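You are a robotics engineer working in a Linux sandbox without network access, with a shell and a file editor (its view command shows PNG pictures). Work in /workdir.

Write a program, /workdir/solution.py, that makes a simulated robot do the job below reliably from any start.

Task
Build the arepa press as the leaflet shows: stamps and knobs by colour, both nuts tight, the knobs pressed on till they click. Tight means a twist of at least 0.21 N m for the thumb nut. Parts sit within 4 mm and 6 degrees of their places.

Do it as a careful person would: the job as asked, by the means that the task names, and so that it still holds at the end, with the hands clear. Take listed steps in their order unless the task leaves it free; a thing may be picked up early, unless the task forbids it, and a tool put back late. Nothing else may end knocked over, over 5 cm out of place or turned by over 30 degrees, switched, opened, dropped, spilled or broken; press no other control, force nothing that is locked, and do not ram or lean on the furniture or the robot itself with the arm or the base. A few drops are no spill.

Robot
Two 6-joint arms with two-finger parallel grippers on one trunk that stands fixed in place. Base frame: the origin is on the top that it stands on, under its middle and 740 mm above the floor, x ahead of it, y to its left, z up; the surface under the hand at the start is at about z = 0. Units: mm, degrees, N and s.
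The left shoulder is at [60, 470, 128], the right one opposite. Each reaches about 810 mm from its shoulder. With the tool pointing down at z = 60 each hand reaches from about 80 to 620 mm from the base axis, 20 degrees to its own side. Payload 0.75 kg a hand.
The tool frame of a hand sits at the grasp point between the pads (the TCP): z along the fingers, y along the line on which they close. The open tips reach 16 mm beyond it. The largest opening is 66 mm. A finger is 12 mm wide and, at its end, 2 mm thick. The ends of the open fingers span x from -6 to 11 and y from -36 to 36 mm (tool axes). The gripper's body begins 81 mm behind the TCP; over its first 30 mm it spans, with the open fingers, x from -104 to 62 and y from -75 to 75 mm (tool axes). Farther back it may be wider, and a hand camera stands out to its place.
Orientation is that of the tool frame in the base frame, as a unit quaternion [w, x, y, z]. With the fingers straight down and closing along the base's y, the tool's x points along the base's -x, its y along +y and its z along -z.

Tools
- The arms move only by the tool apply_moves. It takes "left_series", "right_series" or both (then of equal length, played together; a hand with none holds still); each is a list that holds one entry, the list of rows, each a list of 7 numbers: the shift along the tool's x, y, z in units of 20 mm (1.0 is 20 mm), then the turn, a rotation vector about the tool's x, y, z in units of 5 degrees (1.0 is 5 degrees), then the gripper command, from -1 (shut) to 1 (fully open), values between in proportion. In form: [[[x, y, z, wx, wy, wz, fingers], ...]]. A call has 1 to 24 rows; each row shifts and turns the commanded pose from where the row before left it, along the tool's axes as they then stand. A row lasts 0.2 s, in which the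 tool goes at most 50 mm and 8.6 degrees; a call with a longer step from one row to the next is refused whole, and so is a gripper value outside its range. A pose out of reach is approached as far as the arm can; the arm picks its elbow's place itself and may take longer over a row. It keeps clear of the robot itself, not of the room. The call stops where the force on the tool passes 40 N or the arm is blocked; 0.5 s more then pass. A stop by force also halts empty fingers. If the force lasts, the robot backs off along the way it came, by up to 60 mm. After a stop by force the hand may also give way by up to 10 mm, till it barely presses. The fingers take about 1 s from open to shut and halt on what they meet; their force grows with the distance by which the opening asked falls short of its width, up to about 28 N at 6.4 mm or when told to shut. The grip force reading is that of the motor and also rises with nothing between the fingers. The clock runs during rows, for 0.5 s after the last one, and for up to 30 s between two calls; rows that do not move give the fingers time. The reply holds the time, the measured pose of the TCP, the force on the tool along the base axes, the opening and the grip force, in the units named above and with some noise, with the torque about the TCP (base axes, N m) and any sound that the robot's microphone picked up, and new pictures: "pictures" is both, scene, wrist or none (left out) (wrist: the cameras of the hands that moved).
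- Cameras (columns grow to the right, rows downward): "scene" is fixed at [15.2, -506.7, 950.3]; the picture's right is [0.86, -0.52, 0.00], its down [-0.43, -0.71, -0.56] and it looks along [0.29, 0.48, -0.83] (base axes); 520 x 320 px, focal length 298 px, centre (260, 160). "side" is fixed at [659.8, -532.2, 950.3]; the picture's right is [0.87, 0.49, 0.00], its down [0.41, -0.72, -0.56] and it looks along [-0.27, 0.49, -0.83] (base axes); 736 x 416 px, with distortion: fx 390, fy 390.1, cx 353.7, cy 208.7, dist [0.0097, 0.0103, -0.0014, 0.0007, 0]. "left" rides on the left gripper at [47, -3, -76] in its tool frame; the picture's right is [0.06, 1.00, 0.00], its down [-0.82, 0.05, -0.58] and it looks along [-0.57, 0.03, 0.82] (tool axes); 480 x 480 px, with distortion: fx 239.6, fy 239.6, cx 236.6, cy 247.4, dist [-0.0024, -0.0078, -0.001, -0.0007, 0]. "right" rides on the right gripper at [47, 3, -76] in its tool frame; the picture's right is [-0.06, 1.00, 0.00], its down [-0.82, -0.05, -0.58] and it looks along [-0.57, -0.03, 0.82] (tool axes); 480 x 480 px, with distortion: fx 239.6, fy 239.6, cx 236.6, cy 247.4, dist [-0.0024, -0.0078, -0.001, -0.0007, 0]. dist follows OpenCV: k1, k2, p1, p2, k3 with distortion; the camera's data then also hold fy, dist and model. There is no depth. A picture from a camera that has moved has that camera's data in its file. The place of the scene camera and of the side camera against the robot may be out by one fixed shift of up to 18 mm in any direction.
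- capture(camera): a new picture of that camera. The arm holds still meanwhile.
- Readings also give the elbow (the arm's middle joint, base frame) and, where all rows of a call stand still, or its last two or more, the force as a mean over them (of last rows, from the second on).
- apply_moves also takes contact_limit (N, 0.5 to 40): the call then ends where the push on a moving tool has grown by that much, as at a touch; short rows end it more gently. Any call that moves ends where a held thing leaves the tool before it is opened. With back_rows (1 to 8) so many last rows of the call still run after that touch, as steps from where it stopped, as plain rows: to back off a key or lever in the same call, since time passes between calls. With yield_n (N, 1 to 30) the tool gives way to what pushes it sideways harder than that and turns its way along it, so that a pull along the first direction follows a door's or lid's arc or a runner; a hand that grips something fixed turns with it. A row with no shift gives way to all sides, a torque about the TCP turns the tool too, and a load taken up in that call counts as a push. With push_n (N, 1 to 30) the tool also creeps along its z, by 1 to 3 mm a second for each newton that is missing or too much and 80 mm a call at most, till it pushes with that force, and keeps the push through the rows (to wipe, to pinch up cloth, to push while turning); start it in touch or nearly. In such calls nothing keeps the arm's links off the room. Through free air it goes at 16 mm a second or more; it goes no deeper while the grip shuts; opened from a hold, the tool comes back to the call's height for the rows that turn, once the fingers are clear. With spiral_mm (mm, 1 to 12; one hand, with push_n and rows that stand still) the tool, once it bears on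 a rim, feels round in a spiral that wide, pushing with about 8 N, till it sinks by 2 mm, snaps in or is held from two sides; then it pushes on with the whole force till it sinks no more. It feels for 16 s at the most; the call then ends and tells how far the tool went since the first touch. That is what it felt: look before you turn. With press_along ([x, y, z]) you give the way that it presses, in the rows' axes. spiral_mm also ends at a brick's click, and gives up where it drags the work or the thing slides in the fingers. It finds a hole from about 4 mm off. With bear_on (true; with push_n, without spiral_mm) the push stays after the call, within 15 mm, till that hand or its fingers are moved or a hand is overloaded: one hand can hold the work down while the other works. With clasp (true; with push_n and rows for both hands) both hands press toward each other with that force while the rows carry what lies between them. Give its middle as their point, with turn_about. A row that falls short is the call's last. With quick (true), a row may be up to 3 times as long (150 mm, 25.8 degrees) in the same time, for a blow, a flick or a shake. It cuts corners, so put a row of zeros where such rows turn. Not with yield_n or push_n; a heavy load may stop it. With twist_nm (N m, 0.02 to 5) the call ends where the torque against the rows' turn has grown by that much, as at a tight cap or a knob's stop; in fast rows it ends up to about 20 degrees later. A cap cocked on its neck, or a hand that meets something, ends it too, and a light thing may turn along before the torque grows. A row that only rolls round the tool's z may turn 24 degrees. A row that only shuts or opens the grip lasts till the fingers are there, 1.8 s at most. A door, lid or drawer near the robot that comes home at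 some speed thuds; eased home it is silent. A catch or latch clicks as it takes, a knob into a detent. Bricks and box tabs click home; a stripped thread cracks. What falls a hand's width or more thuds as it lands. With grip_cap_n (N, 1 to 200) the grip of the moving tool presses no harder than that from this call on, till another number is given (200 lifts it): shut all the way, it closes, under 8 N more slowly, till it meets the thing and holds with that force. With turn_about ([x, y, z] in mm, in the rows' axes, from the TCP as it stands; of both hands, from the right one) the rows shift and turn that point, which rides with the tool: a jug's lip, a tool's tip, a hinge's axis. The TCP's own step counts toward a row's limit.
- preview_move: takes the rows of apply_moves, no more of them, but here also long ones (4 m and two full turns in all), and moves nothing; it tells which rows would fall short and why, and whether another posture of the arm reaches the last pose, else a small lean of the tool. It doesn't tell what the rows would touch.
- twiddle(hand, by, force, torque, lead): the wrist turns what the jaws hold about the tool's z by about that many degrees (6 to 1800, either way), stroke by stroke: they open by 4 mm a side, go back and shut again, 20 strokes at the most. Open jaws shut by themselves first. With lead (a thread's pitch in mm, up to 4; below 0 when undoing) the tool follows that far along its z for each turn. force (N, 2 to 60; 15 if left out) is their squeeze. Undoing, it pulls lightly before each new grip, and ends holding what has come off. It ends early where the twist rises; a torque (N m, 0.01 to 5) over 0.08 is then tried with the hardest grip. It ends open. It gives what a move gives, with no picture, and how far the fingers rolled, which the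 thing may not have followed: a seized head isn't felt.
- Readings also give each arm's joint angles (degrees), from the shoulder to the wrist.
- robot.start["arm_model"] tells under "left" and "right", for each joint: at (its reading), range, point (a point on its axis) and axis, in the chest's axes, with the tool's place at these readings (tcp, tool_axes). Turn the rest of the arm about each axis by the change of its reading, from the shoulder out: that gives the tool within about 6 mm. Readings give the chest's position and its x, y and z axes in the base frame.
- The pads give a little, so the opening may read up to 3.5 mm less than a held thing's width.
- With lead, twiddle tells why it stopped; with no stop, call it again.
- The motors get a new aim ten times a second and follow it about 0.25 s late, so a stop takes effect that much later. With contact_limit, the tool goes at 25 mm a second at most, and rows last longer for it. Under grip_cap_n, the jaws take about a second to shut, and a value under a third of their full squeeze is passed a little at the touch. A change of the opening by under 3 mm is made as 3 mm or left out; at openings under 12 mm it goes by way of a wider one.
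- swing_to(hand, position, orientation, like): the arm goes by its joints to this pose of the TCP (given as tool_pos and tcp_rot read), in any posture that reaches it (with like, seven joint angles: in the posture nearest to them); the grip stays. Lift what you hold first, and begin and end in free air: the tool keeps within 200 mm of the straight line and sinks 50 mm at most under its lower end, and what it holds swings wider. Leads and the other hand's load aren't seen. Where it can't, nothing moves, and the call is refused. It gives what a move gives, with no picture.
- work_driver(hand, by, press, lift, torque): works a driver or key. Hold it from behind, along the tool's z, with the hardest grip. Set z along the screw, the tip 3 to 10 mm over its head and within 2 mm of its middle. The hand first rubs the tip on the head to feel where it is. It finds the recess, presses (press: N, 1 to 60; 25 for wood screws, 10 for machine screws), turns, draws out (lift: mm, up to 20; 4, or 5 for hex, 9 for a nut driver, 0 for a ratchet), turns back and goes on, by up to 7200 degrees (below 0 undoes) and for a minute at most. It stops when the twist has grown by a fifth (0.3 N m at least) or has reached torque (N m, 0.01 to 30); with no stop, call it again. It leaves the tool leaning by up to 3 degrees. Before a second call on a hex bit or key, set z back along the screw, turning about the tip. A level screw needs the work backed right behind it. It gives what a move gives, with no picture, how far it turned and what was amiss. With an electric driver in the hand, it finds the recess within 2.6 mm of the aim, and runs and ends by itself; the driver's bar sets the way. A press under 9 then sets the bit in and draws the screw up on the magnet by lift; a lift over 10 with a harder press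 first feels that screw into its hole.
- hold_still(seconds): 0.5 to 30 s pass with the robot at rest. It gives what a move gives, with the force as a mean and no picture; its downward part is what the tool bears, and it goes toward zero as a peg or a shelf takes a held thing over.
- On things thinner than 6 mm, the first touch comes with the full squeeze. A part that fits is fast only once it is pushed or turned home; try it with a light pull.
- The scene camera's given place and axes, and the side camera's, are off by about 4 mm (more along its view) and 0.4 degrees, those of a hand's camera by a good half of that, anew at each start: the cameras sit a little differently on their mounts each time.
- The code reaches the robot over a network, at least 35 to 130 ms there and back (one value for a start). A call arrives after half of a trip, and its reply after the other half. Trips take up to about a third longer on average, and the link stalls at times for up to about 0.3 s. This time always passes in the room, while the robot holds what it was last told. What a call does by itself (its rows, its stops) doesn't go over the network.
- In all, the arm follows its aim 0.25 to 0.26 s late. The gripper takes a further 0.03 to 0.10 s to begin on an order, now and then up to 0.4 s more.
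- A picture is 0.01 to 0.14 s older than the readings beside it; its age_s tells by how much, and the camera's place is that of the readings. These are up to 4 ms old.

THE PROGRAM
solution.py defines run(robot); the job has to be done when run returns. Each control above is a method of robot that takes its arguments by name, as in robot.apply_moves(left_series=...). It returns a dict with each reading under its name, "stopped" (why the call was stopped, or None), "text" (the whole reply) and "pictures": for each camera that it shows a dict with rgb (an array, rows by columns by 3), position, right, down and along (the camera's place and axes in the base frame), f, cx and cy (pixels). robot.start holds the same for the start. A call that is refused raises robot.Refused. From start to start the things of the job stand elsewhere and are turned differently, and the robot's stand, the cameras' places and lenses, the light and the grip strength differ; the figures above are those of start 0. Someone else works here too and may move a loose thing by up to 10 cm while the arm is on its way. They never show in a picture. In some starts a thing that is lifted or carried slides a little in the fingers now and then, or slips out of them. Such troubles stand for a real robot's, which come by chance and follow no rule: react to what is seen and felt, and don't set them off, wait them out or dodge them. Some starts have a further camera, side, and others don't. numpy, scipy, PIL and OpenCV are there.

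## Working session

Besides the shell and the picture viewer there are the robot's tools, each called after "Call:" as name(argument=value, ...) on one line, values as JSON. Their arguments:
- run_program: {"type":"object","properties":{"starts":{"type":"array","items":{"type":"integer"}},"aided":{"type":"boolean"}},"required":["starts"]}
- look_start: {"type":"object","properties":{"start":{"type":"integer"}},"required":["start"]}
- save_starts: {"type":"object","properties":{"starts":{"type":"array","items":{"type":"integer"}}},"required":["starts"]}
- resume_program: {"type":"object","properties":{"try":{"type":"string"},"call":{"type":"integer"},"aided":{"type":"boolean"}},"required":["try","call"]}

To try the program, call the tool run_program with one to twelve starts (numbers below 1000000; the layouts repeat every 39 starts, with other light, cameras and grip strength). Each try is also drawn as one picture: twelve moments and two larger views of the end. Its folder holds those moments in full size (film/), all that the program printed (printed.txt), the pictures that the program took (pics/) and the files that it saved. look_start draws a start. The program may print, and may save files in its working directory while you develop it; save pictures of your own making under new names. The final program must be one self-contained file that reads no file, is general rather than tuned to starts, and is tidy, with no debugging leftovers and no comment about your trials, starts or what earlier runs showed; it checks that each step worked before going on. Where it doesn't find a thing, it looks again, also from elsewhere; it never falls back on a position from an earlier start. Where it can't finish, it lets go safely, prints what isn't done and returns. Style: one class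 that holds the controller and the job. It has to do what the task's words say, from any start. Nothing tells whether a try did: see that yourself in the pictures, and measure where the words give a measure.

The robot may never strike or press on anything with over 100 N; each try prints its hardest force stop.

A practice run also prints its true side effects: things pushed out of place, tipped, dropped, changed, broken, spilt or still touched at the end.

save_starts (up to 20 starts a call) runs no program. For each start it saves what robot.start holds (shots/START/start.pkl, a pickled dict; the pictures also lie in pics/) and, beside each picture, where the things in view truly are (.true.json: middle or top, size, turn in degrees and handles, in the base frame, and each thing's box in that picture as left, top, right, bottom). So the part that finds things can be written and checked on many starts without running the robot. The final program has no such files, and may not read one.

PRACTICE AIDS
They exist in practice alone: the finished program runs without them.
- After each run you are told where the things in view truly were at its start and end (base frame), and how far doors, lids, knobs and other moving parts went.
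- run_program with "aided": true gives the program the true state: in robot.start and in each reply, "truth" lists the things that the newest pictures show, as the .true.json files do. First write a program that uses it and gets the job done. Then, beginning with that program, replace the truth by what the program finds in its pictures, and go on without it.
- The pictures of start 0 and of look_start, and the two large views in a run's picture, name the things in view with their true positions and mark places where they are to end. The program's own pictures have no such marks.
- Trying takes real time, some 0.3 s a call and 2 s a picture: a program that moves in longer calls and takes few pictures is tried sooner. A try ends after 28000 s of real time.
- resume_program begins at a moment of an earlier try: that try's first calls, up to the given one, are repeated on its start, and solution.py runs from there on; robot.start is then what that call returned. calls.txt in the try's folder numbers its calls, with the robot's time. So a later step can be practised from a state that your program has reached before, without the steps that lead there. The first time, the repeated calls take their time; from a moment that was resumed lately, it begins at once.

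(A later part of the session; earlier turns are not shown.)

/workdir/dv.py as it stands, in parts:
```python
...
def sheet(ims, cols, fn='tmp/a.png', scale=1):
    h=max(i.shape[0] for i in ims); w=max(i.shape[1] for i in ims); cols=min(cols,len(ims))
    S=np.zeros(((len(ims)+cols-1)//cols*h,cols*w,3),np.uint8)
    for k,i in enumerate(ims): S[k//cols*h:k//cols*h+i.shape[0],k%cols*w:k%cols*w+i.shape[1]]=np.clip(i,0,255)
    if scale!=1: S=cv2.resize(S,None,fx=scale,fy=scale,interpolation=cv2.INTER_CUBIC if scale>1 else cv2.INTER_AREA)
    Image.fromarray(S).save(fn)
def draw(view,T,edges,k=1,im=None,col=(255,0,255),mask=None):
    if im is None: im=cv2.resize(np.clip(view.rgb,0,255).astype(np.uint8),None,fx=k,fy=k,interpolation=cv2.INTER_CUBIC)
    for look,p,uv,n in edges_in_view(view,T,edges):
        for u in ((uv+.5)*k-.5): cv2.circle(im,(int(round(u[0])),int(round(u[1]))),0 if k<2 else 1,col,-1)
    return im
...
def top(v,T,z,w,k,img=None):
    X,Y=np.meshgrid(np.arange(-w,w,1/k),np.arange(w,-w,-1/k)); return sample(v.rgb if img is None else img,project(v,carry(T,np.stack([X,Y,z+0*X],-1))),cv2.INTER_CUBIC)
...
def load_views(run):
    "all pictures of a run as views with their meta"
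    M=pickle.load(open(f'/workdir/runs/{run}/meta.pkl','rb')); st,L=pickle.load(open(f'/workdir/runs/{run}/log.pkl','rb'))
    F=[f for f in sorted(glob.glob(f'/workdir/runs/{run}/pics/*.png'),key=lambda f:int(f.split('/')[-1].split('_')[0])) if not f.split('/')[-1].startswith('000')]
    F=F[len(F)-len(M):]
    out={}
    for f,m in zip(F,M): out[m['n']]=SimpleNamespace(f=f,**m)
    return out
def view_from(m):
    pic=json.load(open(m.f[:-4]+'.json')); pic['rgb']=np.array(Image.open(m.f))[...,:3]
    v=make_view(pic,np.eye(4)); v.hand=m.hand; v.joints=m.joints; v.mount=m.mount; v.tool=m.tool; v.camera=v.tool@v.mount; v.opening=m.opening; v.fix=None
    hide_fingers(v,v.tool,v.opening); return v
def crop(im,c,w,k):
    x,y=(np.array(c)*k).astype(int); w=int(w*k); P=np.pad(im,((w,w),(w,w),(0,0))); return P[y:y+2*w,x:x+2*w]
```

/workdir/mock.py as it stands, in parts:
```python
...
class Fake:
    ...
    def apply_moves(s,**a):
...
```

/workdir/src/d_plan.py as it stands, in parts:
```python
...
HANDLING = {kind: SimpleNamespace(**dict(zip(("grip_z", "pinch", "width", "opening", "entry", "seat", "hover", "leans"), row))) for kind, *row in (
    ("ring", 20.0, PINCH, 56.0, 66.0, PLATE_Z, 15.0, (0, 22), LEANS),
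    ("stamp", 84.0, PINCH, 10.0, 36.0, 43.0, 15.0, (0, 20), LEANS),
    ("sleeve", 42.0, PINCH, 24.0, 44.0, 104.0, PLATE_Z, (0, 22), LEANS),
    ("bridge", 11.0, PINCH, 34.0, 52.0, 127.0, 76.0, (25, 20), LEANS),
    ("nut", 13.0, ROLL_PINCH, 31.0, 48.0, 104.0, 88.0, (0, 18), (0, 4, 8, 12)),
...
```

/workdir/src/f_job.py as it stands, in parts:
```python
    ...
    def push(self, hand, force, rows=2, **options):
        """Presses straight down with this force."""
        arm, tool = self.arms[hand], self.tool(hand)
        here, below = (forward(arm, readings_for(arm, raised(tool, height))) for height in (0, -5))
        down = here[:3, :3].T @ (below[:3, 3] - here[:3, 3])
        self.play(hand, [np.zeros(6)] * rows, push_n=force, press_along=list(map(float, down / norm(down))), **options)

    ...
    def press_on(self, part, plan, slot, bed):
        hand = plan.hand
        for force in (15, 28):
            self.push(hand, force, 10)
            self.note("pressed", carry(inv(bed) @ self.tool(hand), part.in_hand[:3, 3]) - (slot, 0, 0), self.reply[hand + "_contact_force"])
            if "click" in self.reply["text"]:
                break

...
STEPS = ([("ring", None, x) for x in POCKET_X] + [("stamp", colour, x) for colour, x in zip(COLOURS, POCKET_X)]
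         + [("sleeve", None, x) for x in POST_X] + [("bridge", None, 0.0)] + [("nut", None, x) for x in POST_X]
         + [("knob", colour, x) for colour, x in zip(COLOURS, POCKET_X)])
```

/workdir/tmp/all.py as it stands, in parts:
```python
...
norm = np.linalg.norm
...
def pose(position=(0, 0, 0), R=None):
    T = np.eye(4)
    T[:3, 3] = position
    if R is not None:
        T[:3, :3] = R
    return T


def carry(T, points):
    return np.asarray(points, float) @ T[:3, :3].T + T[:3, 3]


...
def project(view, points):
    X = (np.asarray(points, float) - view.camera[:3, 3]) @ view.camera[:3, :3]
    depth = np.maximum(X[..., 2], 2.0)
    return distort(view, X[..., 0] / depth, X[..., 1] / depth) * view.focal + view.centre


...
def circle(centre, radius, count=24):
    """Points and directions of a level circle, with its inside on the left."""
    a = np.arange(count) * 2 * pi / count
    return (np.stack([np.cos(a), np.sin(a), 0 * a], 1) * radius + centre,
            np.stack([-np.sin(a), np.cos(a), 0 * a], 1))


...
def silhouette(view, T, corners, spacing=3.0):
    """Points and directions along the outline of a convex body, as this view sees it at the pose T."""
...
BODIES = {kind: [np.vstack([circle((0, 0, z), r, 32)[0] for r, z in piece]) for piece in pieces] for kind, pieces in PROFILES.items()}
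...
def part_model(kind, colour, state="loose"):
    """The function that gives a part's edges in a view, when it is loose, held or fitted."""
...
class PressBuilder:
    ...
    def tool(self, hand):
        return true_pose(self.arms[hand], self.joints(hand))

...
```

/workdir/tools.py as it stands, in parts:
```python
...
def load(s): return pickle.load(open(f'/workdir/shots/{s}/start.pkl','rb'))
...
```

```bash
cd /workdir; W=170 ./nt 013_start6 11 13 | head -190
```

```text
 338 STATE 11 t 686.9 real 0
 338 PLAN nut None -162.0 [546.5 83.8 0. ] left 20 7.1 False
 342 refind [ 0.3 0.6 -0.5] 32 1.0
 344 refind [-0. -0.6 -0.2] 55 0.89
 347 gripped 29.9 31.2
 351 hold 43 0.93 [-0.7 -0. 0.2 0.1 0.3 -0. ]
 355 PLAN nut None -162.0 [126.1 81.6 -0. ] left 0 0.3 True
 357 refind [ 1.5 2.2 -1. ] 34 1.0
 359 refind [-0.3 0.2 -0. ] 56 0.89
 364 gripped 29.9 31.3
 368 bed 70 0.96 [-0.3 0.4 0. -0. -0.1 -0.1]
 368 hold 53 0.83 [ 1.1 0.3 -0.7 0. -0.4 -0. ]
 373 lined [ -0.2 -0.8 109.2]
 374 sunk [-0.4 0.3 94.7] [-4.8, 4.8, 1.6]
 374 closed [ 0.7 0.7 106.1] 1.2 14.2 29.9 [-4.8, 4.8, 1.6] [0.27, 0.18, 0.03]
 375 rolled [ 0.8 -0.6 105.4] 2.1 125.9 29.6 [-4.9, 4.1, 7.1] [-0.23, -0.35, 0.04]
 376 rolled [ 0.2 -0.6 105.3] 2.2 165.3 29.6 [-9.0, 9.4, -0.3] [-0.03, -0.09, 0.1]
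 378 open [ 0.1 -0.8 105.1] 2.6 165.4 41.8 [-13.8, 13.4, -4.0] [-0.32, -0.26, -0.02]
 382 back [ 0.2 0.7 103.4] 2.5 -165.6 41.8 [-0.3, 0.2, 2.0] [-0.04, 0.08, 0.02]
 386 lined [ 0.1 -0.9 103.3] 0.1 -165.2 41.8 [1.3, -2.1, 5.1] [0.31, 0.2, 0.03]
 387 closed [ -0.2 -0.5 103.1] 0.1 -165.2 29.6 [0.7, -1.8, 3.8] [0.2, 0.14, 0.01]
 388 rolled [ -0.3 1. 102.7] 0.7 -53.7 29.6 [-4.6, 3.0, 2.5] [0.37, 0.26, 0.08]
 389 rolled [ 1.1 0.2 102.4] 0.9 58.3 29.6 [-3.6, 1.8, -0.4] [-0.18, -0.06, 0.06]
 390 rolled [ -0. -0.7 101.8] 0.5 166.0 29.6 [1.4, -3.5, 6.5] [0.47, 0.19, 0.1]
 392 open [ 1.4 -0.6 100.7] 0.9 166.0 41.5 [-9.3, 8.6, -1.4] [-0.11, -0.23, -0.02]
 396 back [ 1.4 -1.1 99.9] 1.1 -165.2 41.5 [2.0, -2.4, 4.0] [0.32, 0.22, -0.02]
 400 lined [ 0. 0.2 105. ] 0.1 -165.8 41.5 [1.5, -2.0, 5.6] [0.3, 0.22, 0.05]
 401 closed [ 0.2 -0.2 104. ] 0.3 -165.6 27.8 [-0.2, -2.2, 6.2] [-0.02, 0.16, 0.05]
 402 rolled [ -0.1 0.3 103.6] 0.8 -54.0 27.8 [-10.2, 9.3, -0.2] [-0.03, -0.04, 0.09]
 403 rolled [ 0.6 0.5 103.4] 0.8 58.3 27.8 [-6.1, 5.2, 0.4] [-0.21, 0.0, 0.07]
 404 rolled [ 0.6 -0. 102.9] 0.3 165.8 27.8 [-2.6, 0.7, 3.2] [-0.11, -0.08, 0.06]
 406 open [ 1.9 -0.2 102.4] 1.0 165.8 41.8 [-13.2, 12.5, -3.0] [-0.2, -0.35, -0.05]
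 410 back [ 3. 0. 101.6] 0.8 -165.4 41.8 [-6.0, 6.5, -1.0] [-0.26, -0.35, -0.03]
 412 lined [ 0.4 -0.7 100.7] 0.3 -165.2 41.8 [-11.1, 10.6, -2.7] [-0.22, -0.33, -0.01]
 413 closed [ 0.2 -0.4 100.7] 0.3 -165.2 29.6 [2.3, -3.6, 5.2] [0.29, 0.3, -0.01]
 414 rolled [ -0.2 0.5 100.1] 0.6 -53.8 29.6 [3.3, -3.9, 3.1] [0.22, 0.28, 0.08]
 415 rolled [ 0.9 0.3 100. ] 0.8 58.5 29.6 [5.5, -7.3, 3.3] [0.26, 0.42, 0.09]
 416 rolled [ 0.2 -0.2 99.5] 0.5 166.2 29.6 [-0.1, -1.3, 4.2] [0.08, -0.23, 0.06]
 418 open [ 0.7 -1.1 98.7] 0.9 166.5 41.8 [-12.3, 12.4, -2.8] [-0.2, -0.32, 0.0]
 422 back [ 1.2 0.2 98.1] 1.1 -165.0 41.8 [-9.1, 8.9, -1.6] [-0.18, -0.2, -0.03]
 425 lined [ -0.7 -0.1 103.6] 0.2 -165.3 41.8 [1.7, -2.0, 5.8] [0.35, 0.19, -0.02]
 426 closed [ -0.5 -0.7 102.6] 0.3 -165.1 29.6 [0.2, -1.5, 5.4] [0.03, 0.07, 0.01]
 427 rolled [ -0.1 1.1 102.1] 0.6 -53.6 29.6 [-10.7, 9.4, -2.5] [-0.26, -0.32, 0.08]
 428 rolled [ 1.1 0.2 101.8] 0.9 58.5 29.6 [-1.0, 0.0, 2.6] [-0.05, 0.03, 0.06]
 429 rolled [ 0. -0.8 101.3] 0.6 166.2 29.6 [0.8, -1.8, 9.1] [-0.11, -0.32, 0.05]
 431 open [ 1.5 -0.9 100.2] 1.1 166.5 42.6 [-13.5, 12.8, -3.9] [-0.19, -0.34, 0.0]
 435 back [ 1.8 -1.6 100.5] 1.2 -165.0 42.6 [-7.8, 8.3, -2.4] [-0.2, -0.23, -0.05]
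 438 lined [ 0. -0.3 103.2] 0.1 -165.3 42.6 [1.9, -3.5, 5.3] [0.34, 0.24, 0.07]
 439 closed [ 0.2 -0.3 102.9] 0.2 -165.2 28.4 [2.9, -3.1, 6.3] [0.4, 0.22, 0.02]
 440 rolled [ -0.4 0.9 102.7] 0.8 -53.6 28.1 [3.1, -1.5, 3.1] [0.33, 0.49, 0.12]
 441 rolled [ 0.8 0.2 102.1] 0.9 58.5 28.1 [4.0, -5.2, 6.5] [0.04, 0.29, 0.06]
 442 rolled [ 0.3 -0.6 101.4] 0.4 166.3 27.8 [0.5, -1.9, 5.6] [0.06, 0.04, 0.12]
 444 open [ 0.9 -0.8 100.4] 1.0 166.8 41.8 [-11.5, 11.5, -2.0] [0.26, 0.18, -0.01]
 448 back [ 2.2 -0.1 99.5] 0.9 -165.0 41.8 [-4.3, 4.0, 0.6] [0.05, 0.04, -0.05]
 450 lined [ 0.5 -0.7 102.8] 0.2 -165.1 41.8 [1.8, -3.2, 4.3] [0.3, 0.19, 0.05]
 451 closed [ 0.1 -0.3 102.8] 0.3 -165.0 29.9 [2.8, -3.9, 5.4] [0.44, 0.04, 0.05]
 452 rolled [ -0.1 0.2 102. ] 0.8 -53.1 29.9 [-0.1, 0.8, 2.5] [0.59, 0.31, 0.08]
 453 rolled [ 0.6 0.2 101.7] 1.0 58.5 29.9 [-5.6, 4.8, 1.8] [-0.23, 0.06, 0.07]
 454 rolled [ 0.3 -0.3 101.2] 0.7 166.3 29.9 [-6.8, 6.2, 1.2] [0.07, 0.03, 0.06]
 456 open [ 1.8 -0.6 99.7] 1.4 167.0 41.8 [-11.9, 11.2, -1.4] [0.1, -0.01, 0.04]
 460 back [ 2.6 -0. 99.5] 1.3 -164.7 41.8 [-13.2, 12.5, -3.6] [-0.27, -0.28, -0.07]
 463 lined [ -0.2 -0.1 100.9] 0.4 -164.9 41.8 [-4.5, 4.8, 1.8] [0.23, 0.09, 0.04]
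 464 closed [ -0.3 -0.3 100.3] 0.6 -164.9 29.3 [-8.3, 7.5, -0.3] [0.34, -0.04, 0.05]
 !! 465 stopped in row 7 (left hand): the torque grew by the amount asked
 465 rolled [ 0. -0.1 100.2] 0.4 -121.9 29.0 [0.5, -1.4, -0.6] [0.15, 0.29, -0.14]
 467 open [ -0.1 0.3 100.1] 0.2 -122.3 41.8 [2.4, -2.1, 1.4] [0.06, 0.18, 0.0]
 474 bed 103 0.99 [-0.4 0.2 0.4 0.1 -0. -0. ]
 474 home 58 0.79 [ 0.1 0.6 -1.6] 0.22
 474 STATE 12 t 962.7 real 453
 474 PLAN nut None 162.0 [ 524.4 -118.7 0. ] right 4 4.2 True
 477 refind [ 0.4 0.1 -0.6] 34 0.97
 479 refind [ 0.6 0.8 -0.3] 58 0.91
 484 gripped 29.9 31.1
 487 bed 110 0.91 [-0.4 -1.3 0.8 0.2 0. -0.1]
 487 hold 54 0.67 [ 0.8 -0.2 -0.4 0. -0.4 0. ]
 490 lined [ -0.4 0.9 110.4]
 491 sunk [-2. -0.2 94.3] [6.6, 5.7, 4.9]
 491 closed [ -2.6 0.2 105. ] 2.6 -1.0 29.9 [6.6, 5.7, 4.9] [-0.1, 0.33, 0.01]
 492 rolled [ -2.3 1.4 104.2] 2.2 110.6 30.2 [4.5, 3.1, 6.1] [0.21, -0.33, 0.1]
 493 rolled [ -1.6 1.3 103.9] 2.5 165.4 29.9 [-4.6, -2.4, 0.3] [0.01, -0.62, 0.06]
 495 open [ -3.9 0.9 100.8] 2.9 165.0 42.0 [4.4, 1.9, 5.0] [-0.25, 0.25, 0.02]
 499 back [ -4.1 -1.9 100.3] 2.8 -166.0 42.0 [-1.9, -1.1, 1.3] [-0.13, 0.03, 0.0]
 502 lined [ -0.2 0.7 104.2] 0.2 -165.1 42.0 [1.1, 0.4, 4.1] [0.01, -0.03, 0.04]
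 503 closed [ -1.3 0.1 103.9] 0.1 -165.1 28.1 [-0.3, -1.4, 3.3] [0.28, -0.24, 0.03]
 504 rolled [ -3.1 0.2 103.2] 1.2 -53.1 28.1 [5.2, 2.7, 1.9] [0.0, 0.16, 0.06]
 505 rolled [ -2.4 1.8 103.1] 1.2 58.6 27.8 [3.6, 1.9, 0.7] [-0.02, -0.18, 0.13]
 506 rolled [ -1.1 0.9 102.4] 0.3 165.3 27.8 [0.5, 0.5, 2.5] [0.12, -0.17, 0.05]
 508 open [ -2.2 0. 102. ] 0.3 164.9 41.8 [2.7, 2.9, 6.1] [-0.31, 0.23, 0.0]
 512 back [-2. -2.6 98.6] 0.6 -165.8 41.8 [-3.3, -3.1, 1.4] [-0.19, 0.22, -0.06]
 514 lined [ -0.1 0. 104.9] 0.2 -166.1 41.8 [0.2, 0.3, 3.4] [0.09, -0.11, 0.02]
 515 closed [ -0.8 -0.5 104.5] 0.2 -166.1 29.6 [-1.4, -0.8, 2.9] [0.25, -0.18, 0.05]
 516 rolled [ -4. -0.3 104. ] 1.4 -54.0 29.6 [5.2, 2.7, 1.5] [-0.04, 0.34, 0.06]
 517 rolled [ -2.2 2.6 103.5] 1.1 57.9 29.6 [3.8, -0.4, 0.6] [0.21, -0.32, 0.02]
 518 rolled [ -0.5 0.4 103. ] 0.4 165.6 29.6 [0.1, -1.7, 6.8] [0.17, -0.24, 0.08]
 520 open [ -0.9 1.1 102.4] 0.3 165.5 41.5 [2.6, 3.0, 7.0] [-0.28, 0.2, -0.04]
 524 back [ -0.1 0. 100.5] 0.2 -165.9 41.5 [-1.9, -0.3, 2.7] [0.02, 0.0, -0.04]
 526 lined [ -0.2 0.1 102.3] 0.1 -166.1 41.5 [2.7, 1.3, 5.4] [-0.14, 0.32, -0.04]
 527 closed [ -0.7 -0.7 101.4] 0.1 -166.1 29.9 [6.0, 4.7, 8.7] [-0.14, 0.32, -0.02]
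 528 rolled [ -3.9 -0.1 101.1] 1.0 -54.4 29.9 [2.6, 1.4, -0.9] [-0.12, 0.55, 0.04]
 529 rolled [ -2.1 2.8 100.8] 0.9 57.8 29.9 [-0.1, -2.8, 0.5] [0.02, -0.17, 0.05]
 530 rolled [ -0.6 0.5 100.4] 0.6 165.3 29.9 [-0.2, 0.5, 7.3] [-0.06, 0.1, 0.1]
 532 open [-1.6 -0.8 99.1] 0.9 165.3 41.8 [-0.9, -0.2, 4.0] [-0.24, 0.18, -0.05]
 536 back [-0.8 -1.4 96.8] 0.8 -165.9 41.8 [0.1, -0.6, 2.1] [-0.01, -0.08, -0.01]
 538 lined [ -0.7 -0.2 102. ] 0.3 -165.7 41.8 [0.0, -1.0, 2.3] [0.04, -0.07, 0.02]
 539 closed [ -0.6 -0.2 101.2] 0.2 -165.5 27.8 [-5.8, -5.0, -0.3] [0.15, -0.23, 0.0]
 540 rolled [ -3.5 -0.1 100.7] 1.2 -53.9 27.8 [1.8, 0.3, -0.2] [-0.16, 0.4, 0.01]
 541 rolled [ -2. 2.2 100.4] 1.0 58.3 27.8 [2.1, -0.6, -0.2] [0.04, -0.17, 0.02]
 542 rolled [ -0.4 0.5 100. ] 0.5 165.6 27.8 [-1.9, -2.2, 0.4] [0.01, -0.09, 0.07]
 544 open [-1.7 -1.5 99.4] 0.7 165.7 41.8 [4.1, 2.5, 5.0] [-0.31, 0.18, 0.02]
 548 back [-2.2 -1.7 97.9] 0.5 -165.8 41.8 [3.6, 3.7, 5.7] [-0.21, 0.28, -0.06]
 549 lined [ -0.1 0.1 105.9] 0.6 -165.8 41.8 [1.8, -0.5, 3.7] [-0.05, -0.03, 0.03]
 550 closed [ -0.8 -0.2 105.6] 0.6 -165.8 29.9 [3.4, 2.1, 6.8] [-0.16, 0.3, -0.05]
 551 rolled [ -3.4 -0.2 105. ] 1.6 -54.3 29.9 [0.9, 0.6, -0.4] [-0.33, 0.35, 0.06]
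 552 rolled [ -2.4 1.7 104.4] 1.0 57.7 29.6 [-4.3, -4.2, 0.4] [0.09, -0.34, 0.04]
 553 rolled [ -0.9 0.7 103.8] 0.3 165.5 29.6 [-0.8, -0.5, 3.5] [0.06, -0.47, 0.08]
 555 open [ -1.4 1.2 103.7] 0.5 165.2 41.8 [1.8, 1.8, 5.8] [-0.31, 0.22, -0.05]
 559 back [ -0.3 -0.1 100.5] 0.4 -165.7 41.8 [-2.4, -2.2, 1.2] [0.12, -0.07, -0.05]
 563 lined [ 0.5 -0.8 103.9] 0.2 -165.7 41.8 [2.7, 1.5, 5.1] [-0.13, 0.29, -0.01]
 564 closed [ -0.3 -1.6 102.7] 0.2 -165.7 29.9 [-5.1, -4.6, 1.6] [0.51, -0.17, -0.02]
 565 rolled [ -4.7 -0.4 102.1] 1.5 -54.2 29.9 [4.6, 4.9, 1.4] [-0.29, 0.31, 0.06]
 566 rolled [ -2. 2.8 102. ] 1.2 58.3 29.6 [5.2, 2.6, 1.5] [-0.1, -0.22, 0.08]
 567 rolled [ 0.2 0.1 101.7] 0.4 165.8 29.6 [2.5, 0.9, 7.3] [0.48, -0.02, 0.13]
 569 open [ -0.2 -0. 100.8] 0.3 165.8 41.5 [2.6, 2.7, 5.1] [-0.31, 0.23, -0.01]
 573 back [-0.1 -1.4 99.2] 0.2 -166.0 41.5 [4.4, 3.7, 4.3] [-0.2, 0.27, -0.02]
 575 lined [ 0.6 0.2 103. ] 0.0 -166.2 41.5 [-1.6, -2.2, 1.9] [-0.06, -0.03, 0.03]
 576 closed [ -0.4 -0.7 102.1] 0.1 -166.0 28.1 [-4.6, -4.3, 0.8] [0.1, 0.41, 0.0]
 !! 577 stopped in row 4 (right hand): the torque grew by the amount asked
 577 rolled [ -1.2 -1.8 102.3] 0.1 -142.6 27.8 [-0.8, -1.2, -0.3] [0.43, 0.12, -0.42]
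 579 open [ -1.5 -2. 102.3] 0.1 -144.3 41.8 [-4.2, -2.2, -1.5] [0.14, -0.3, 0.04]
 586 bed 86 1.0 [-0.1 0.1 0.5 0. 0.1 -0.1]
 586 home 57 0.77 [-0.9 -0. -1. ] 0.15
 586 STATE 13 t 1191.4 real 898
```

```bash
cd /workdir && sed -n 460,468p runs/013_start6/calls.txt; wc -l runs/013_start6/calls.txt; cat > solution.py <<'E'
def run(robot):
    def roll(d,n=1,**k):
        o=robot.apply_moves(left_series=[[[0,0,0,0,0,d/5,-1]]*n+[[0,0,0,0,0,0,-1]]*2],pictures='none',**k)
        print(d*n,o['left_joint angles'][6],o['left_wrist_torque'][2],o['left_opening'],[l for l in o['text'].split('\n') if l.startswith(('heard','stopped'))])
        return o
    roll(7,3)
    for i in range(30):
        o=roll(3)
        if 'crack' in o['text']: break
    for i in range(6): roll(-3)
E
```

```text
460 943.0 s apply_moves
461 945.2 s apply_moves
462 947.4 s apply_moves
463 949.5 s apply_moves
464 950.7 s apply_moves
465 952.8 s apply_moves
466 953.8 s apply_moves
467 955.0 s apply_moves
468 955.7 s apply_moves
587 runs/013_start6/calls.txt
```

Call:
resume_program(try="013_start6", call=464, aided=true)

```text
start 6: the program ran to its end; ended at 994 s after 37 calls; force stops 0; side effects: ap nut0 is still touched; picture: runs/014_start6/film.png
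truly, at the start (base frame, mm): arepa press bed middle [406.0, -42.0, 52.0], turned -93.0 degrees; mould ring middle [115.0, -166.0, 14.0], turned 162.0 degrees; yellow dough stamp middle [285.0, -219.0, 56.0], turned -28.0 degrees; mould ring middle [542.0, 377.0, 14.0], turned 47.0 degrees; red dough stamp middle [145.0, 228.0, 56.0], turned 176.0 degrees; mould ring middle [378.0, -432.0, 14.0], turned 27.0 degrees; green dough stamp middle [489.0, -427.0, 56.0], turned -68.0 degrees; mould ring middle [447.0, 319.0, 14.0], turned 146.0 degrees; blue dough stamp middle [351.0, 307.0, 56.0], turned 150.0 degrees; guide bridge middle [262.0, 31.0, 18.0], turned -93.0 degrees; spacer sleeve middle [278.0, 282.0, 28.0], turned 150.0 degrees; spacer sleeve middle [464.0, -294.0, 28.0], turned 78.0 degrees; yellow palm knob middle [336.0, 388.0, 15.0], turned 88.0 degrees; red palm knob middle [636.0, -341.0, 15.0], turned -157.0 degrees; green palm knob middle [393.0, 207.0, 15.0], turned -131.0 degrees; blue palm knob middle [512.0, -212.0, 15.0], turned 4.0 degrees
truly, at the end (base frame, mm): arepa press bed middle [406.0, -42.0, 52.0], turned -93.0 degrees; mould ring middle [407.0, -78.0, 29.0], turned 130.0 degrees; yellow dough stamp middle [413.0, 66.0, 71.0], turned 32.0 degrees; mould ring middle [414.0, 66.0, 29.0], turned -6.0 degrees; red dough stamp middle [409.0, -6.0, 71.0], turned -168.0 degrees; mould ring middle [402.0, -150.0, 29.0], turned 44.0 degrees; green dough stamp middle [406.0, -78.0, 71.0], turned -25.0 degrees; mould ring middle [410.0, -6.0, 29.0], turned 100.0 degrees; blue dough stamp middle [402.0, -150.0, 71.0], turned 61.0 degrees; guide bridge middle [407.0, -41.0, 82.0], turned -93.0 degrees; spacer sleeve middle [415.0,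 120.0, 48.0], turned 132.0 degrees; spacer sleeve middle [399.0, -204.0, 49.0], turned 124.0 degrees; yellow palm knob middle [336.0, 388.0, 15.0], turned 88.0 degrees; red palm knob middle [636.0, -341.0, 15.0], turned -157.0 degrees; green palm knob middle [393.0, 207.0, 15.0], turned -131.0 degrees; blue palm knob middle [512.0, -212.0, 15.0], turned 4.0 degrees
21 144.2 0.18 29.3 []
3 141.4 0.14 29.3 []
3 138.8 0.21 29.3 []
3 135.8 0.27 29.3 []
3 132.9 0.28 29.3 []
3 130.3 0.41 29.3 []
3 127.3 0.45 29.3 []
3 124.6 0.53 29.3 []
3 121.7 0.54 29.3 []
3 119.0 0.6 29.3 []
3 116.3 0.67 29.3 []
3 113.1 0.65 29.6 []
3 109.7 0.57 29.9 []
3 106.4 0.48 29.9 []
3 102.9 0.22 29.6 []
3 101.3 0.66 29.6 []
3 98.9 0.8 29.6 []
3 94.0 0.35 28.7 []
3 91.3 0.41 28.4 []
3 88.5 0.46 28.1 []
3 85.3 0.4 27.8 []
3 82.5 0.46 27.5 []
3 79.6 0.46 27.5 []
3 76.5 0.51 27.3 []
3 75.0 0.85 27.3 []
3 70.9 0.43 27.5 []
3 67.8 0.49 27.5 []
3 66.1 0.92 27.8 []
3 63.4 1.0 27.8 []
3 60.7 1.07 27.8 []
3 55.2 0.4 26.4 []
-3 55.3 -0.29 26.4 []
-3 57.0 -0.59 26.4 []
-3 60.0 -0.63 26.1 []
-3 63.0 -0.59 26.1 []
-3 65.8 -0.71 26.1 []
-3 69.0 -0.64 26.1 []
```

```bash
cd /workdir && python - <<'E'
s=open('src/f_job.py').read()
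s=s.replace("for force in (15, 28):","for force in (8, 14, 20, 28):").replace("self.push(hand, force, 10)","self.push(hand, force, 8)")
open('src/f_job.py','w').write(s)
E
./mk "LAST=17" "RESUME='/workdir/runs/013_start6/state13.pkl'"
```

```text
(no output)
```

Call:
resume_program(try="013_start6", call=586, aided=true)

```text
start 6: the program ran to its end; ended at 1453 s after 120 calls; force stops 0; side effects: none; picture: runs/015_start6/film.png
truly, at the start (base frame, mm): arepa press bed middle [406.0, -42.0, 52.0], turned -93.0 degrees; mould ring middle [115.0, -166.0, 14.0], turned 162.0 degrees; yellow dough stamp middle [285.0, -219.0, 56.0], turned -28.0 degrees; mould ring middle [542.0, 377.0, 14.0], turned 47.0 degrees; red dough stamp middle [145.0, 228.0, 56.0], turned 176.0 degrees; mould ring middle [378.0, -432.0, 14.0], turned 27.0 degrees; green dough stamp middle [489.0, -427.0, 56.0], turned -68.0 degrees; mould ring middle [447.0, 319.0, 14.0], turned 146.0 degrees; blue dough stamp middle [351.0, 307.0, 56.0], turned 150.0 degrees; guide bridge middle [262.0, 31.0, 18.0], turned -93.0 degrees; spacer sleeve middle [278.0, 282.0, 28.0], turned 150.0 degrees; spacer sleeve middle [464.0, -294.0, 28.0], turned 78.0 degrees; yellow palm knob middle [336.0, 388.0, 15.0], turned 88.0 degrees; red palm knob middle [636.0, -341.0, 15.0], turned -157.0 degrees; green palm knob middle [393.0, 207.0, 15.0], turned -131.0 degrees; blue palm knob middle [512.0, -212.0, 15.0], turned 4.0 degrees
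truly, at the end (base frame, mm): arepa press bed middle [405.0, -42.0, 52.0], turned -93.0 degrees; mould ring middle [406.0, -78.0, 29.0], turned 130.0 degrees; yellow dough stamp middle [413.0, 66.0, 71.0], turned 36.0 degrees; mould ring middle [413.0, 66.0, 29.0], turned -7.0 degrees; red dough stamp middle [409.0, -6.0, 71.0], turned -167.0 degrees; mould ring middle [402.0, -150.0, 29.0], turned 44.0 degrees; green dough stamp middle [406.0, -78.0, 71.0], turned -26.0 degrees; mould ring middle [409.0, -6.0, 29.0], turned 100.0 degrees; blue dough stamp middle [402.0, -149.0, 71.0], turned 61.0 degrees; guide bridge middle [407.0, -41.0, 82.0], turned -93.0 degrees; spacer sleeve middle [415.0, 120.0, 48.0], turned 132.0 degrees; spacer sleeve middle [399.0, -204.0, 48.0], turned 124.0 degrees; yellow palm knob middle [413.0, 66.0, 130.0], turned 55.0 degrees; red palm knob middle [409.0, -6.0, 130.0], turned -118.0 degrees; green palm knob middle [406.0, -78.0, 130.0], turned 159.0 degrees; blue palm knob middle [402.0, -149.0, 130.0], turned 15.0 degrees
all steps done
```

```bash
cd /workdir && W=200 ./nt 015_start6 13 17 refind | head -120
```

```text
 586 STATE 13 t 1191.4 real 0
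 586 PLAN knob yellow -108.0 [344.2 387.9 0. ] left 10 1.4 True
 594 gripped 36.2 31.2
 597 bed 161 1.0 [-0.5 -0.3 0.7 0.1 -0.1 -0.1]
 597 hold 67 1.0 [-0.5 0. 1. 0. -0.7 0. ]
 597 est [ -1.7 1.6 173.5] true [ -2.3 0.2 174. ] tilt 1 
 599 lined [ -0.4 0.2 130.1]
 600 sunk [ 0.1 0.5 129.6] [-1.1, 0.6, -1.6]
 !! 601 the left tool went since the first touch: [-1.7, 1.6, -0.4]
 601 spiral [ 0.1 0.8 115.1] [-4.0, 7.5, 8.7]
 602 pressed [ 0. 0.7 115. ] [0.9, 0.9, 11.8]
 603 pressed [ 0.7 1.2 114.7] [6.7, -5.6, 17.9]
 !! 604 heard: snap
 604 pressed [ 1. 1.6 114.2] [7.5, -8.6, 26.9]
 605 pressed [ 2.4 2.7 113.9] [8.1, -7.3, 35.2]
 609 bed 77 1.0 [-0.6 0.3 0.2 -0.1 0. -0.2]
 609 home 99 0.89 [1.3 1.8 0.2] 0.06
 609 est [ 1.3 1.8 129.2] true [ -0.3 0.3 130. ] tilt 0 
 609 STATE 14 t 1253.2 real 136
 609 PLAN knob red -36.0 [ 644.6 -340.6 0. ] right 20 2.9 True
 618 gripped 36.0 30.7
 622 bed 72 1.0 [-0.7 1.2 -2.3 0.2 0. -0.1]
 622 hold 74 0.93 [-0.2 0. 0.3 -0.2 0.2 0. ]
 622 est [ 1.1 1.8 176.4] true [ 1.8 1.2 175. ] tilt 2 
 627 lined [ -0.4 0.2 133. ]
 628 sunk [ -0.2 -0.3 117.8] [-12.9, -17.4, -3.5]
 629 pressed [ -3. 1.7 117.9] [6.0, 7.0, 13.6]
 630 pressed [ -3.2 2. 117.8] [9.3, 10.5, 20.5]
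 !! 631 heard: snap
 631 pressed [ -3.6 2.3 116.6] [4.6, 5.3, 27.8]
 632 pressed [ -4. 2.6 116.5] [3.0, 2.3, 36.7]
 636 bed 80 0.89 [-0.6 0.8 -1.1 0.3 0.1 -0.1]
 636 home 109 0.86 [-2.1 1.3 1.7] 0.84
 636 est [ -2.1 1.5 130.7] true [ -0.2 0.1 130. ] tilt 0 
 636 STATE 15 t 1308.1 real 231
 636 PLAN knob green 36.0 [401.9 208.2 0. ] left 0 4.6 False
 646 gripped 36.5 30.7
 650 hold 62 0.94 [ 0.1 0.3 -0.3 0.1 0.7 -0. ]
 654 PLAN knob green 36.0 [165.8 58.3 0. ] right 10 0.6 True
 664 gripped 36.2 30.9
 667 bed 139 1.0 [-0.7 1.1 -0.3 -0.1 -0.2 0. ]
 667 hold 68 1.0 [ 0.2 0. -0.3 0.1 -0.4 0. ]
 667 est [ -1. 1.2 160.7] true [ -1.1 0.8 161. ] tilt 2 
 672 lined [ 0.7 0.6 133.9]
 673 sunk [ 0.9 -0.1 116.6] [-12.7, -15.5, -3.9]
 674 pressed [ -2. 2.3 116.4] [0.9, 0.7, 11.7]
 675 pressed [ -2.2 2.4 116.3] [8.3, 8.1, 20.7]
 !! 676 heard: snap
 676 pressed [ -2.4 2. 115.4] [5.5, 6.9, 26.3]
 677 pressed [ -2.8 2.1 115.3] [3.2, 4.1, 35.4]
 681 bed 78 1.0 [-0.4 1.2 -0.9 0.1 0. -0.2]
 681 home 101 0.86 [-0.9 0.5 1.5] 0.43
 681 est [ -0.9 0.6 130.5] true [ -0.1 0.9 130. ] tilt 0 
 681 STATE 16 t 1402.8 real 349
 681 PLAN knob blue 108.0 [ 520.1 -212.7 0. ] right 0 0.1 True
 689 gripped 36.2 31.0
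 692 bed 119 1.0 [-0.5 1. 0.1 -0. -0. -0.1]
 692 hold 63 0.98 [-0.4 -0.1 1.5 0. 0.1 0. ]
 692 est [ 1.1 0.6 164.9] true [ 1. 1.7 164. ] tilt 1 
 696 lined [ -0.4 0.1 134.4]
 697 sunk [ -1.4 0.5 118.5] [-2.8, -2.5, 1.8]
 698 pressed [ -1.5 1. 117.6] [3.1, 2.5, 13.1]
 699 pressed [ -1.9 1.4 117.6] [4.1, 4.0, 18.0]
 !! 700 heard: snap
 700 pressed [ -1.9 1.7 116.4] [5.2, 3.6, 28.1]
 701 pressed [ -2.2 1.9 116.3] [5.1, 4.3, 34.5]
 705 bed 93 0.99 [-0.3 1.1 0.5 0. -0.1 -0.1]
 705 home 80 0.95 [-0.8 -0.1 2.7] 0.23
 705 est [ -0.7 -0.1 131.7] true [ -1. 0.6 130. ] tilt 0 
 705 STATE 17 t 1448.0 real 421
```

View /workdir/runs/015_start6/film.png

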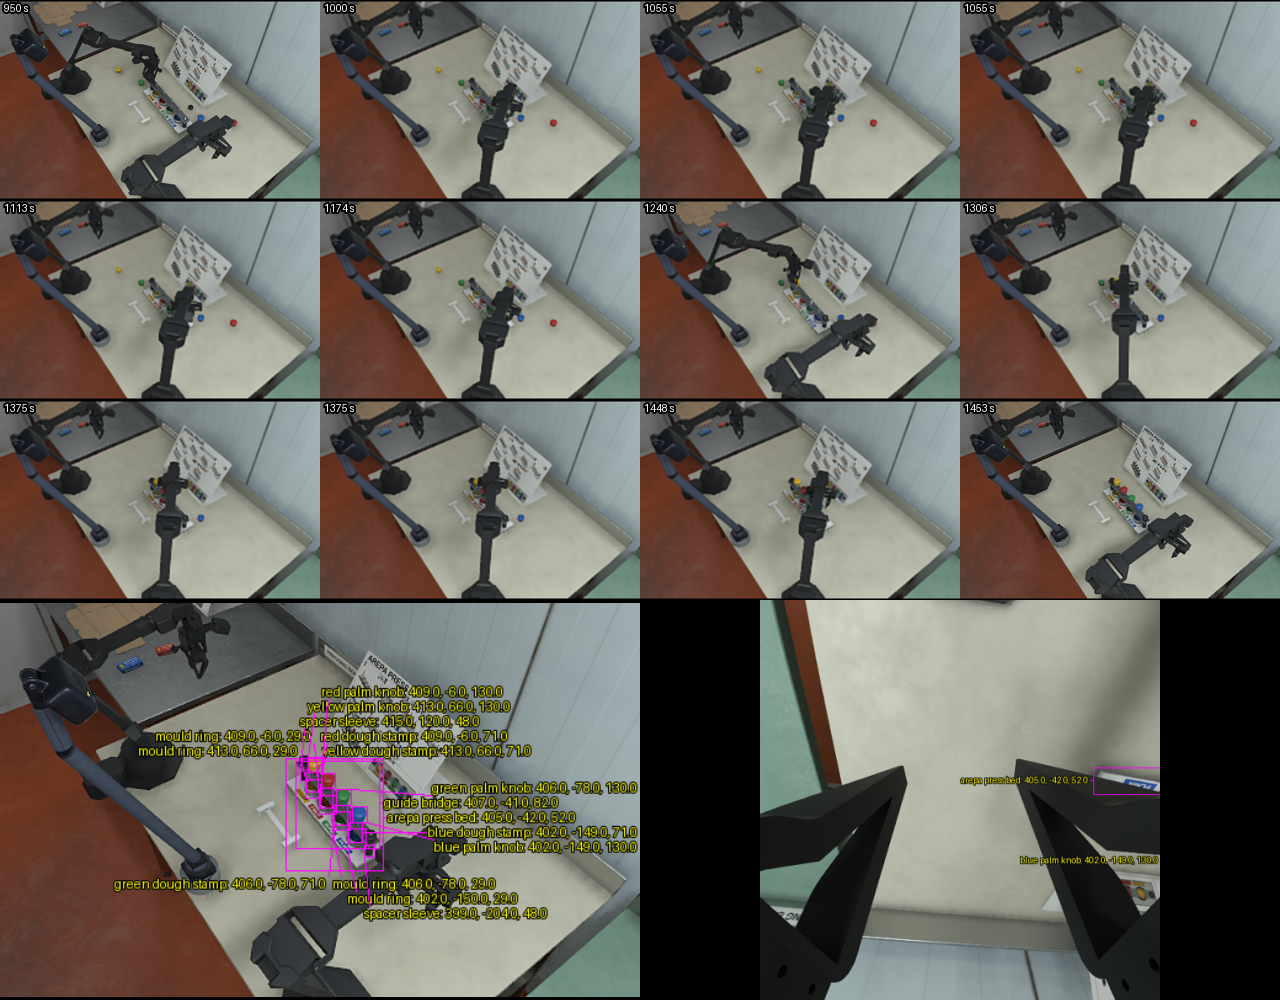

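```bash
cd /workdir && python - <<'E'
from dv import *
st,L=pickle.load(open('runs/015_start6/log.pkl','rb')); print([ (k,o[k]) for _,_,o in L for k in o if k=='heard'], list(L[5][2].keys()))
V=load_views('013_start6'); print([(n,m.tag) for n,m in V.items()])
ims=[]
for n in (468,470,379,381):
    m=V[n]; v=view_from(m); T=m.bed@pose((-162,0,0))
    for z in (106,113.5)[n<400:][:1]:
        im=top(v,T,z,24,8); cv2.circle(im,(192,192),int(15.7*8),(255,0,255),1); cv2.circle(im,(192,192),int(5.5*8),(255,0,255),1); cv2.circle(im,(192,192),int(4*8),(255,0,255),1); ims.append(im)
for n in (344,351,479,487):
    m=V[n]; v=view_from(m); p=[q for q in m.parts if q.kind=='nut'][0]
    if m.held: T=v.tool@m.parts[m.held[0]].in_hand
    else: T=min([q for q in m.parts if q.kind=='nut'],key=lambda q:norm(q.pose[:3,3]-v.tool[:3,3])).pose
    v.rgb=255*(np.clip(v.rgb,0,255)/255)**.5
    ims.append(crop(draw(v,T,part_model('nut',None)(v,T),4),project(v,carry(T,(0,0,10))),48,4))
sheet(ims,4)
E
```

```text
[('heard', 'snap'), ('heard', 'snap'), ('heard', 'snap'), ('heard', 'snap')] ['stopped', 'text', 'time_s', 'left_tool_pos', 'left_tcp_rot', 'left_contact_force', 'left_wrist_torque', 'left_opening', 'left_gripper_force', 'left_joint angles', 'left_elbow', 'right_tool_pos', 'right_tcp_rot', 'right_contact_force', 'right_wrist_torque', 'right_opening', 'right_gripper_force', 'right_joint angles', 'right_elbow', "left joints allow a turn about the tool's z of", 'chest position', 'chest axes', 'truth']
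[(342, 'look_at'), (344, 'take'), (351, 'set_down'), (357, 'look_at'), (359, 'take'), (368, 'insert'), (379, 'screw_on'), (381, 'screw_on'), (393, 'screw_on'), (395, 'screw_on'), (407, 'screw_on'), (409, 'screw_on'), (419, 'screw_on'), (421, 'screw_on'), (432, 'screw_on'), (434, 'screw_on'), (445, 'screw_on'), (447, 'screw_on'), (457, 'screw_on'), (459, 'screw_on'), (468, 'screw_on'), (470, 'screw_on'), (474, 'is_home'), (477, 'look_at'), (479, 'take'), (487, 'insert'), (496, 'screw_on'), (498, 'screw_on'), (509, 'screw_on'), (511, 'screw_on'), (521, 'screw_on'), (523, 'screw_on'), (533, 'screw_on'), (535, 'screw_on'), (545, 'screw_on'), (547, 'screw_on'), (556, 'screw_on'), (558, 'screw_on'), (570, 'screw_on'), (572, 'screw_on'), (580, 'screw_on'), (582, 'screw_on'), (586, 'is_home')]
```

View /workdir/tmp/a.png

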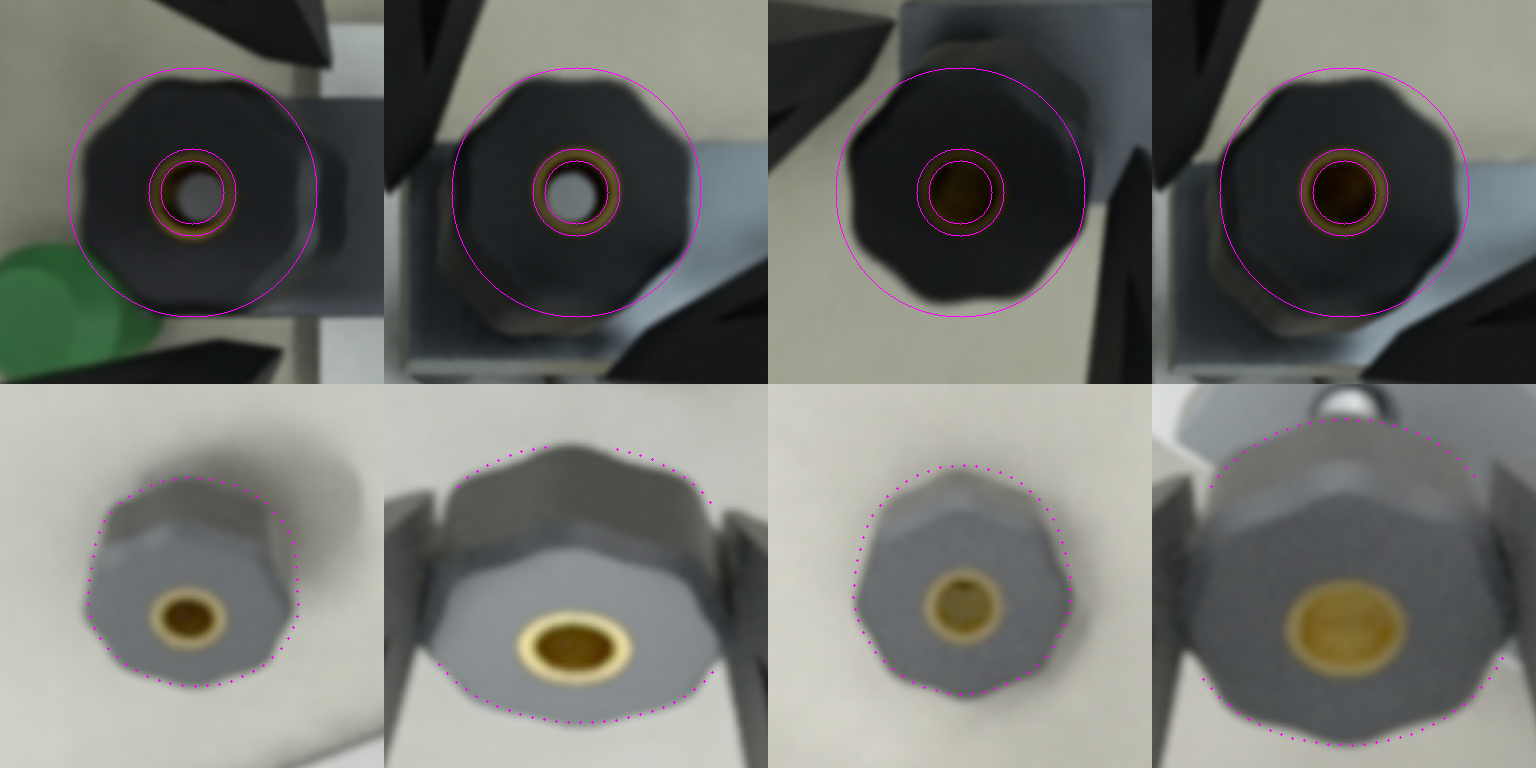

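```bash
cd /workdir && python - <<'E'
from dv import *
V=load_views('012_start6'); ims=[]
for n,m in V.items():
    if m.tag=='is_home' and 4<=m.step<=10:
        v=view_from(m); k,c,x=STEPS[m.step]; T=m.bed@pose((x,0,HANDLING[k].seat))
        E=part_model(k,c,'held')(v,T)
        if k=='stamp': E+=[('any',*silhouette(v,T,BODIES[k][2]))]
        ims.append(crop(draw(v,T,E,2),project(v,carry(T,(0,0,60 if k=='stamp' else 20))),100,2))
sheet(ims,4)
E
```

```text
(no output)
```

View /workdir/tmp/a.png

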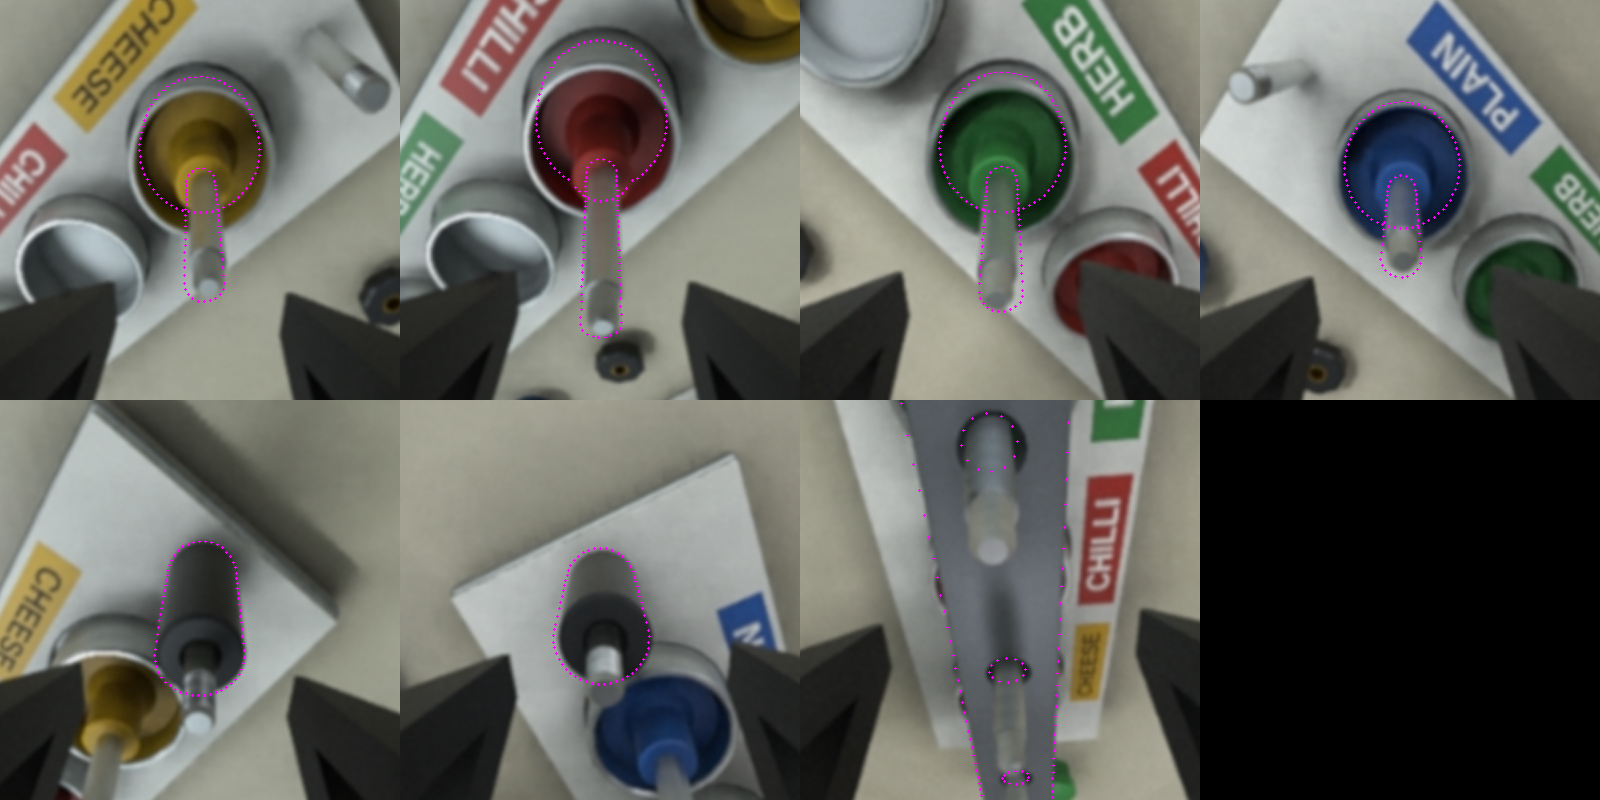

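```bash
cd /workdir && cat runs/01[1235]_*/notes.txt | grep '!!' | sed 's/^ *!! [0-9]* //; s/[-0-9.]\+/#/g; s/left/H/g; s/right/H/g; s/stops so far.*//' | sort | uniq -c | sort -rn | cut -c1-330 | head -24; for r in 0 3 6 9; do grep -e PLAN -e ' home' runs/012_start$r/notes.txt | awk '/PLAN/{k=$3} /home/{print k,$0}' ; done | sed 's/  */ /g' | grep -v -e ^ring -e ^knob -e ^nut | sort | cut -d' ' -f1,4- | paste - - - | column -t -s$'\t'
```

```text
    146 apply_moves 
     11 twiddle fingers rolled: # strokes: # stopped: the arm has no room for the strokes
     10 apply_moves stopped in row # (H hand): it sank and bears again, or is held from two sides; the commanded pose is now the measured one []
      8 twiddle fingers rolled: # strokes: #
      7 twiddle stopped: the force on the tool changed by as much as was asked; the commanded pose is now the measured one fingers rolled: # strokes: #
      7 twiddle fingers rolled: # strokes: # stopped: the jaws are shut, and hold nothing
      6 apply_moves the H tool went since the first touch: [#, #, #] 
      4 apply_moves heard: snap
      3 twiddle fingers rolled: # strokes: # stopped: the twist at the wrist rose to the torque asked for
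      2 twiddle fingers rolled: # strokes: # stopped: the grip shut on nothing
      2 apply_moves the H tool went since the first touch: [#, #, #]
      2 apply_moves stopped in row # (H hand): the torque grew by the amount asked; the commanded pose is now the measured one
      2 apply_moves heard: thud stopped in row # (H hand): the held thing H the tool; the commanded pose is now the measured one
      1 apply_moves the H tool went since the first touch: [#, #, #] stopped in row # (H hand): it sank and bears again, or is held from two sides; the commanded pose is now the measured one
      1 apply_moves heard: thud 
      1 apply_moves H hand out of reach, approached as far as the arm can: row # (row #: the arm is stretched; short by # mm and # degrees)
      1 apply_moves H hand out of reach, approached as far as the arm can: row # (row #: joint # at its end (# is at the shoulder); short by # mm and # degrees)bash: column: command not found
```

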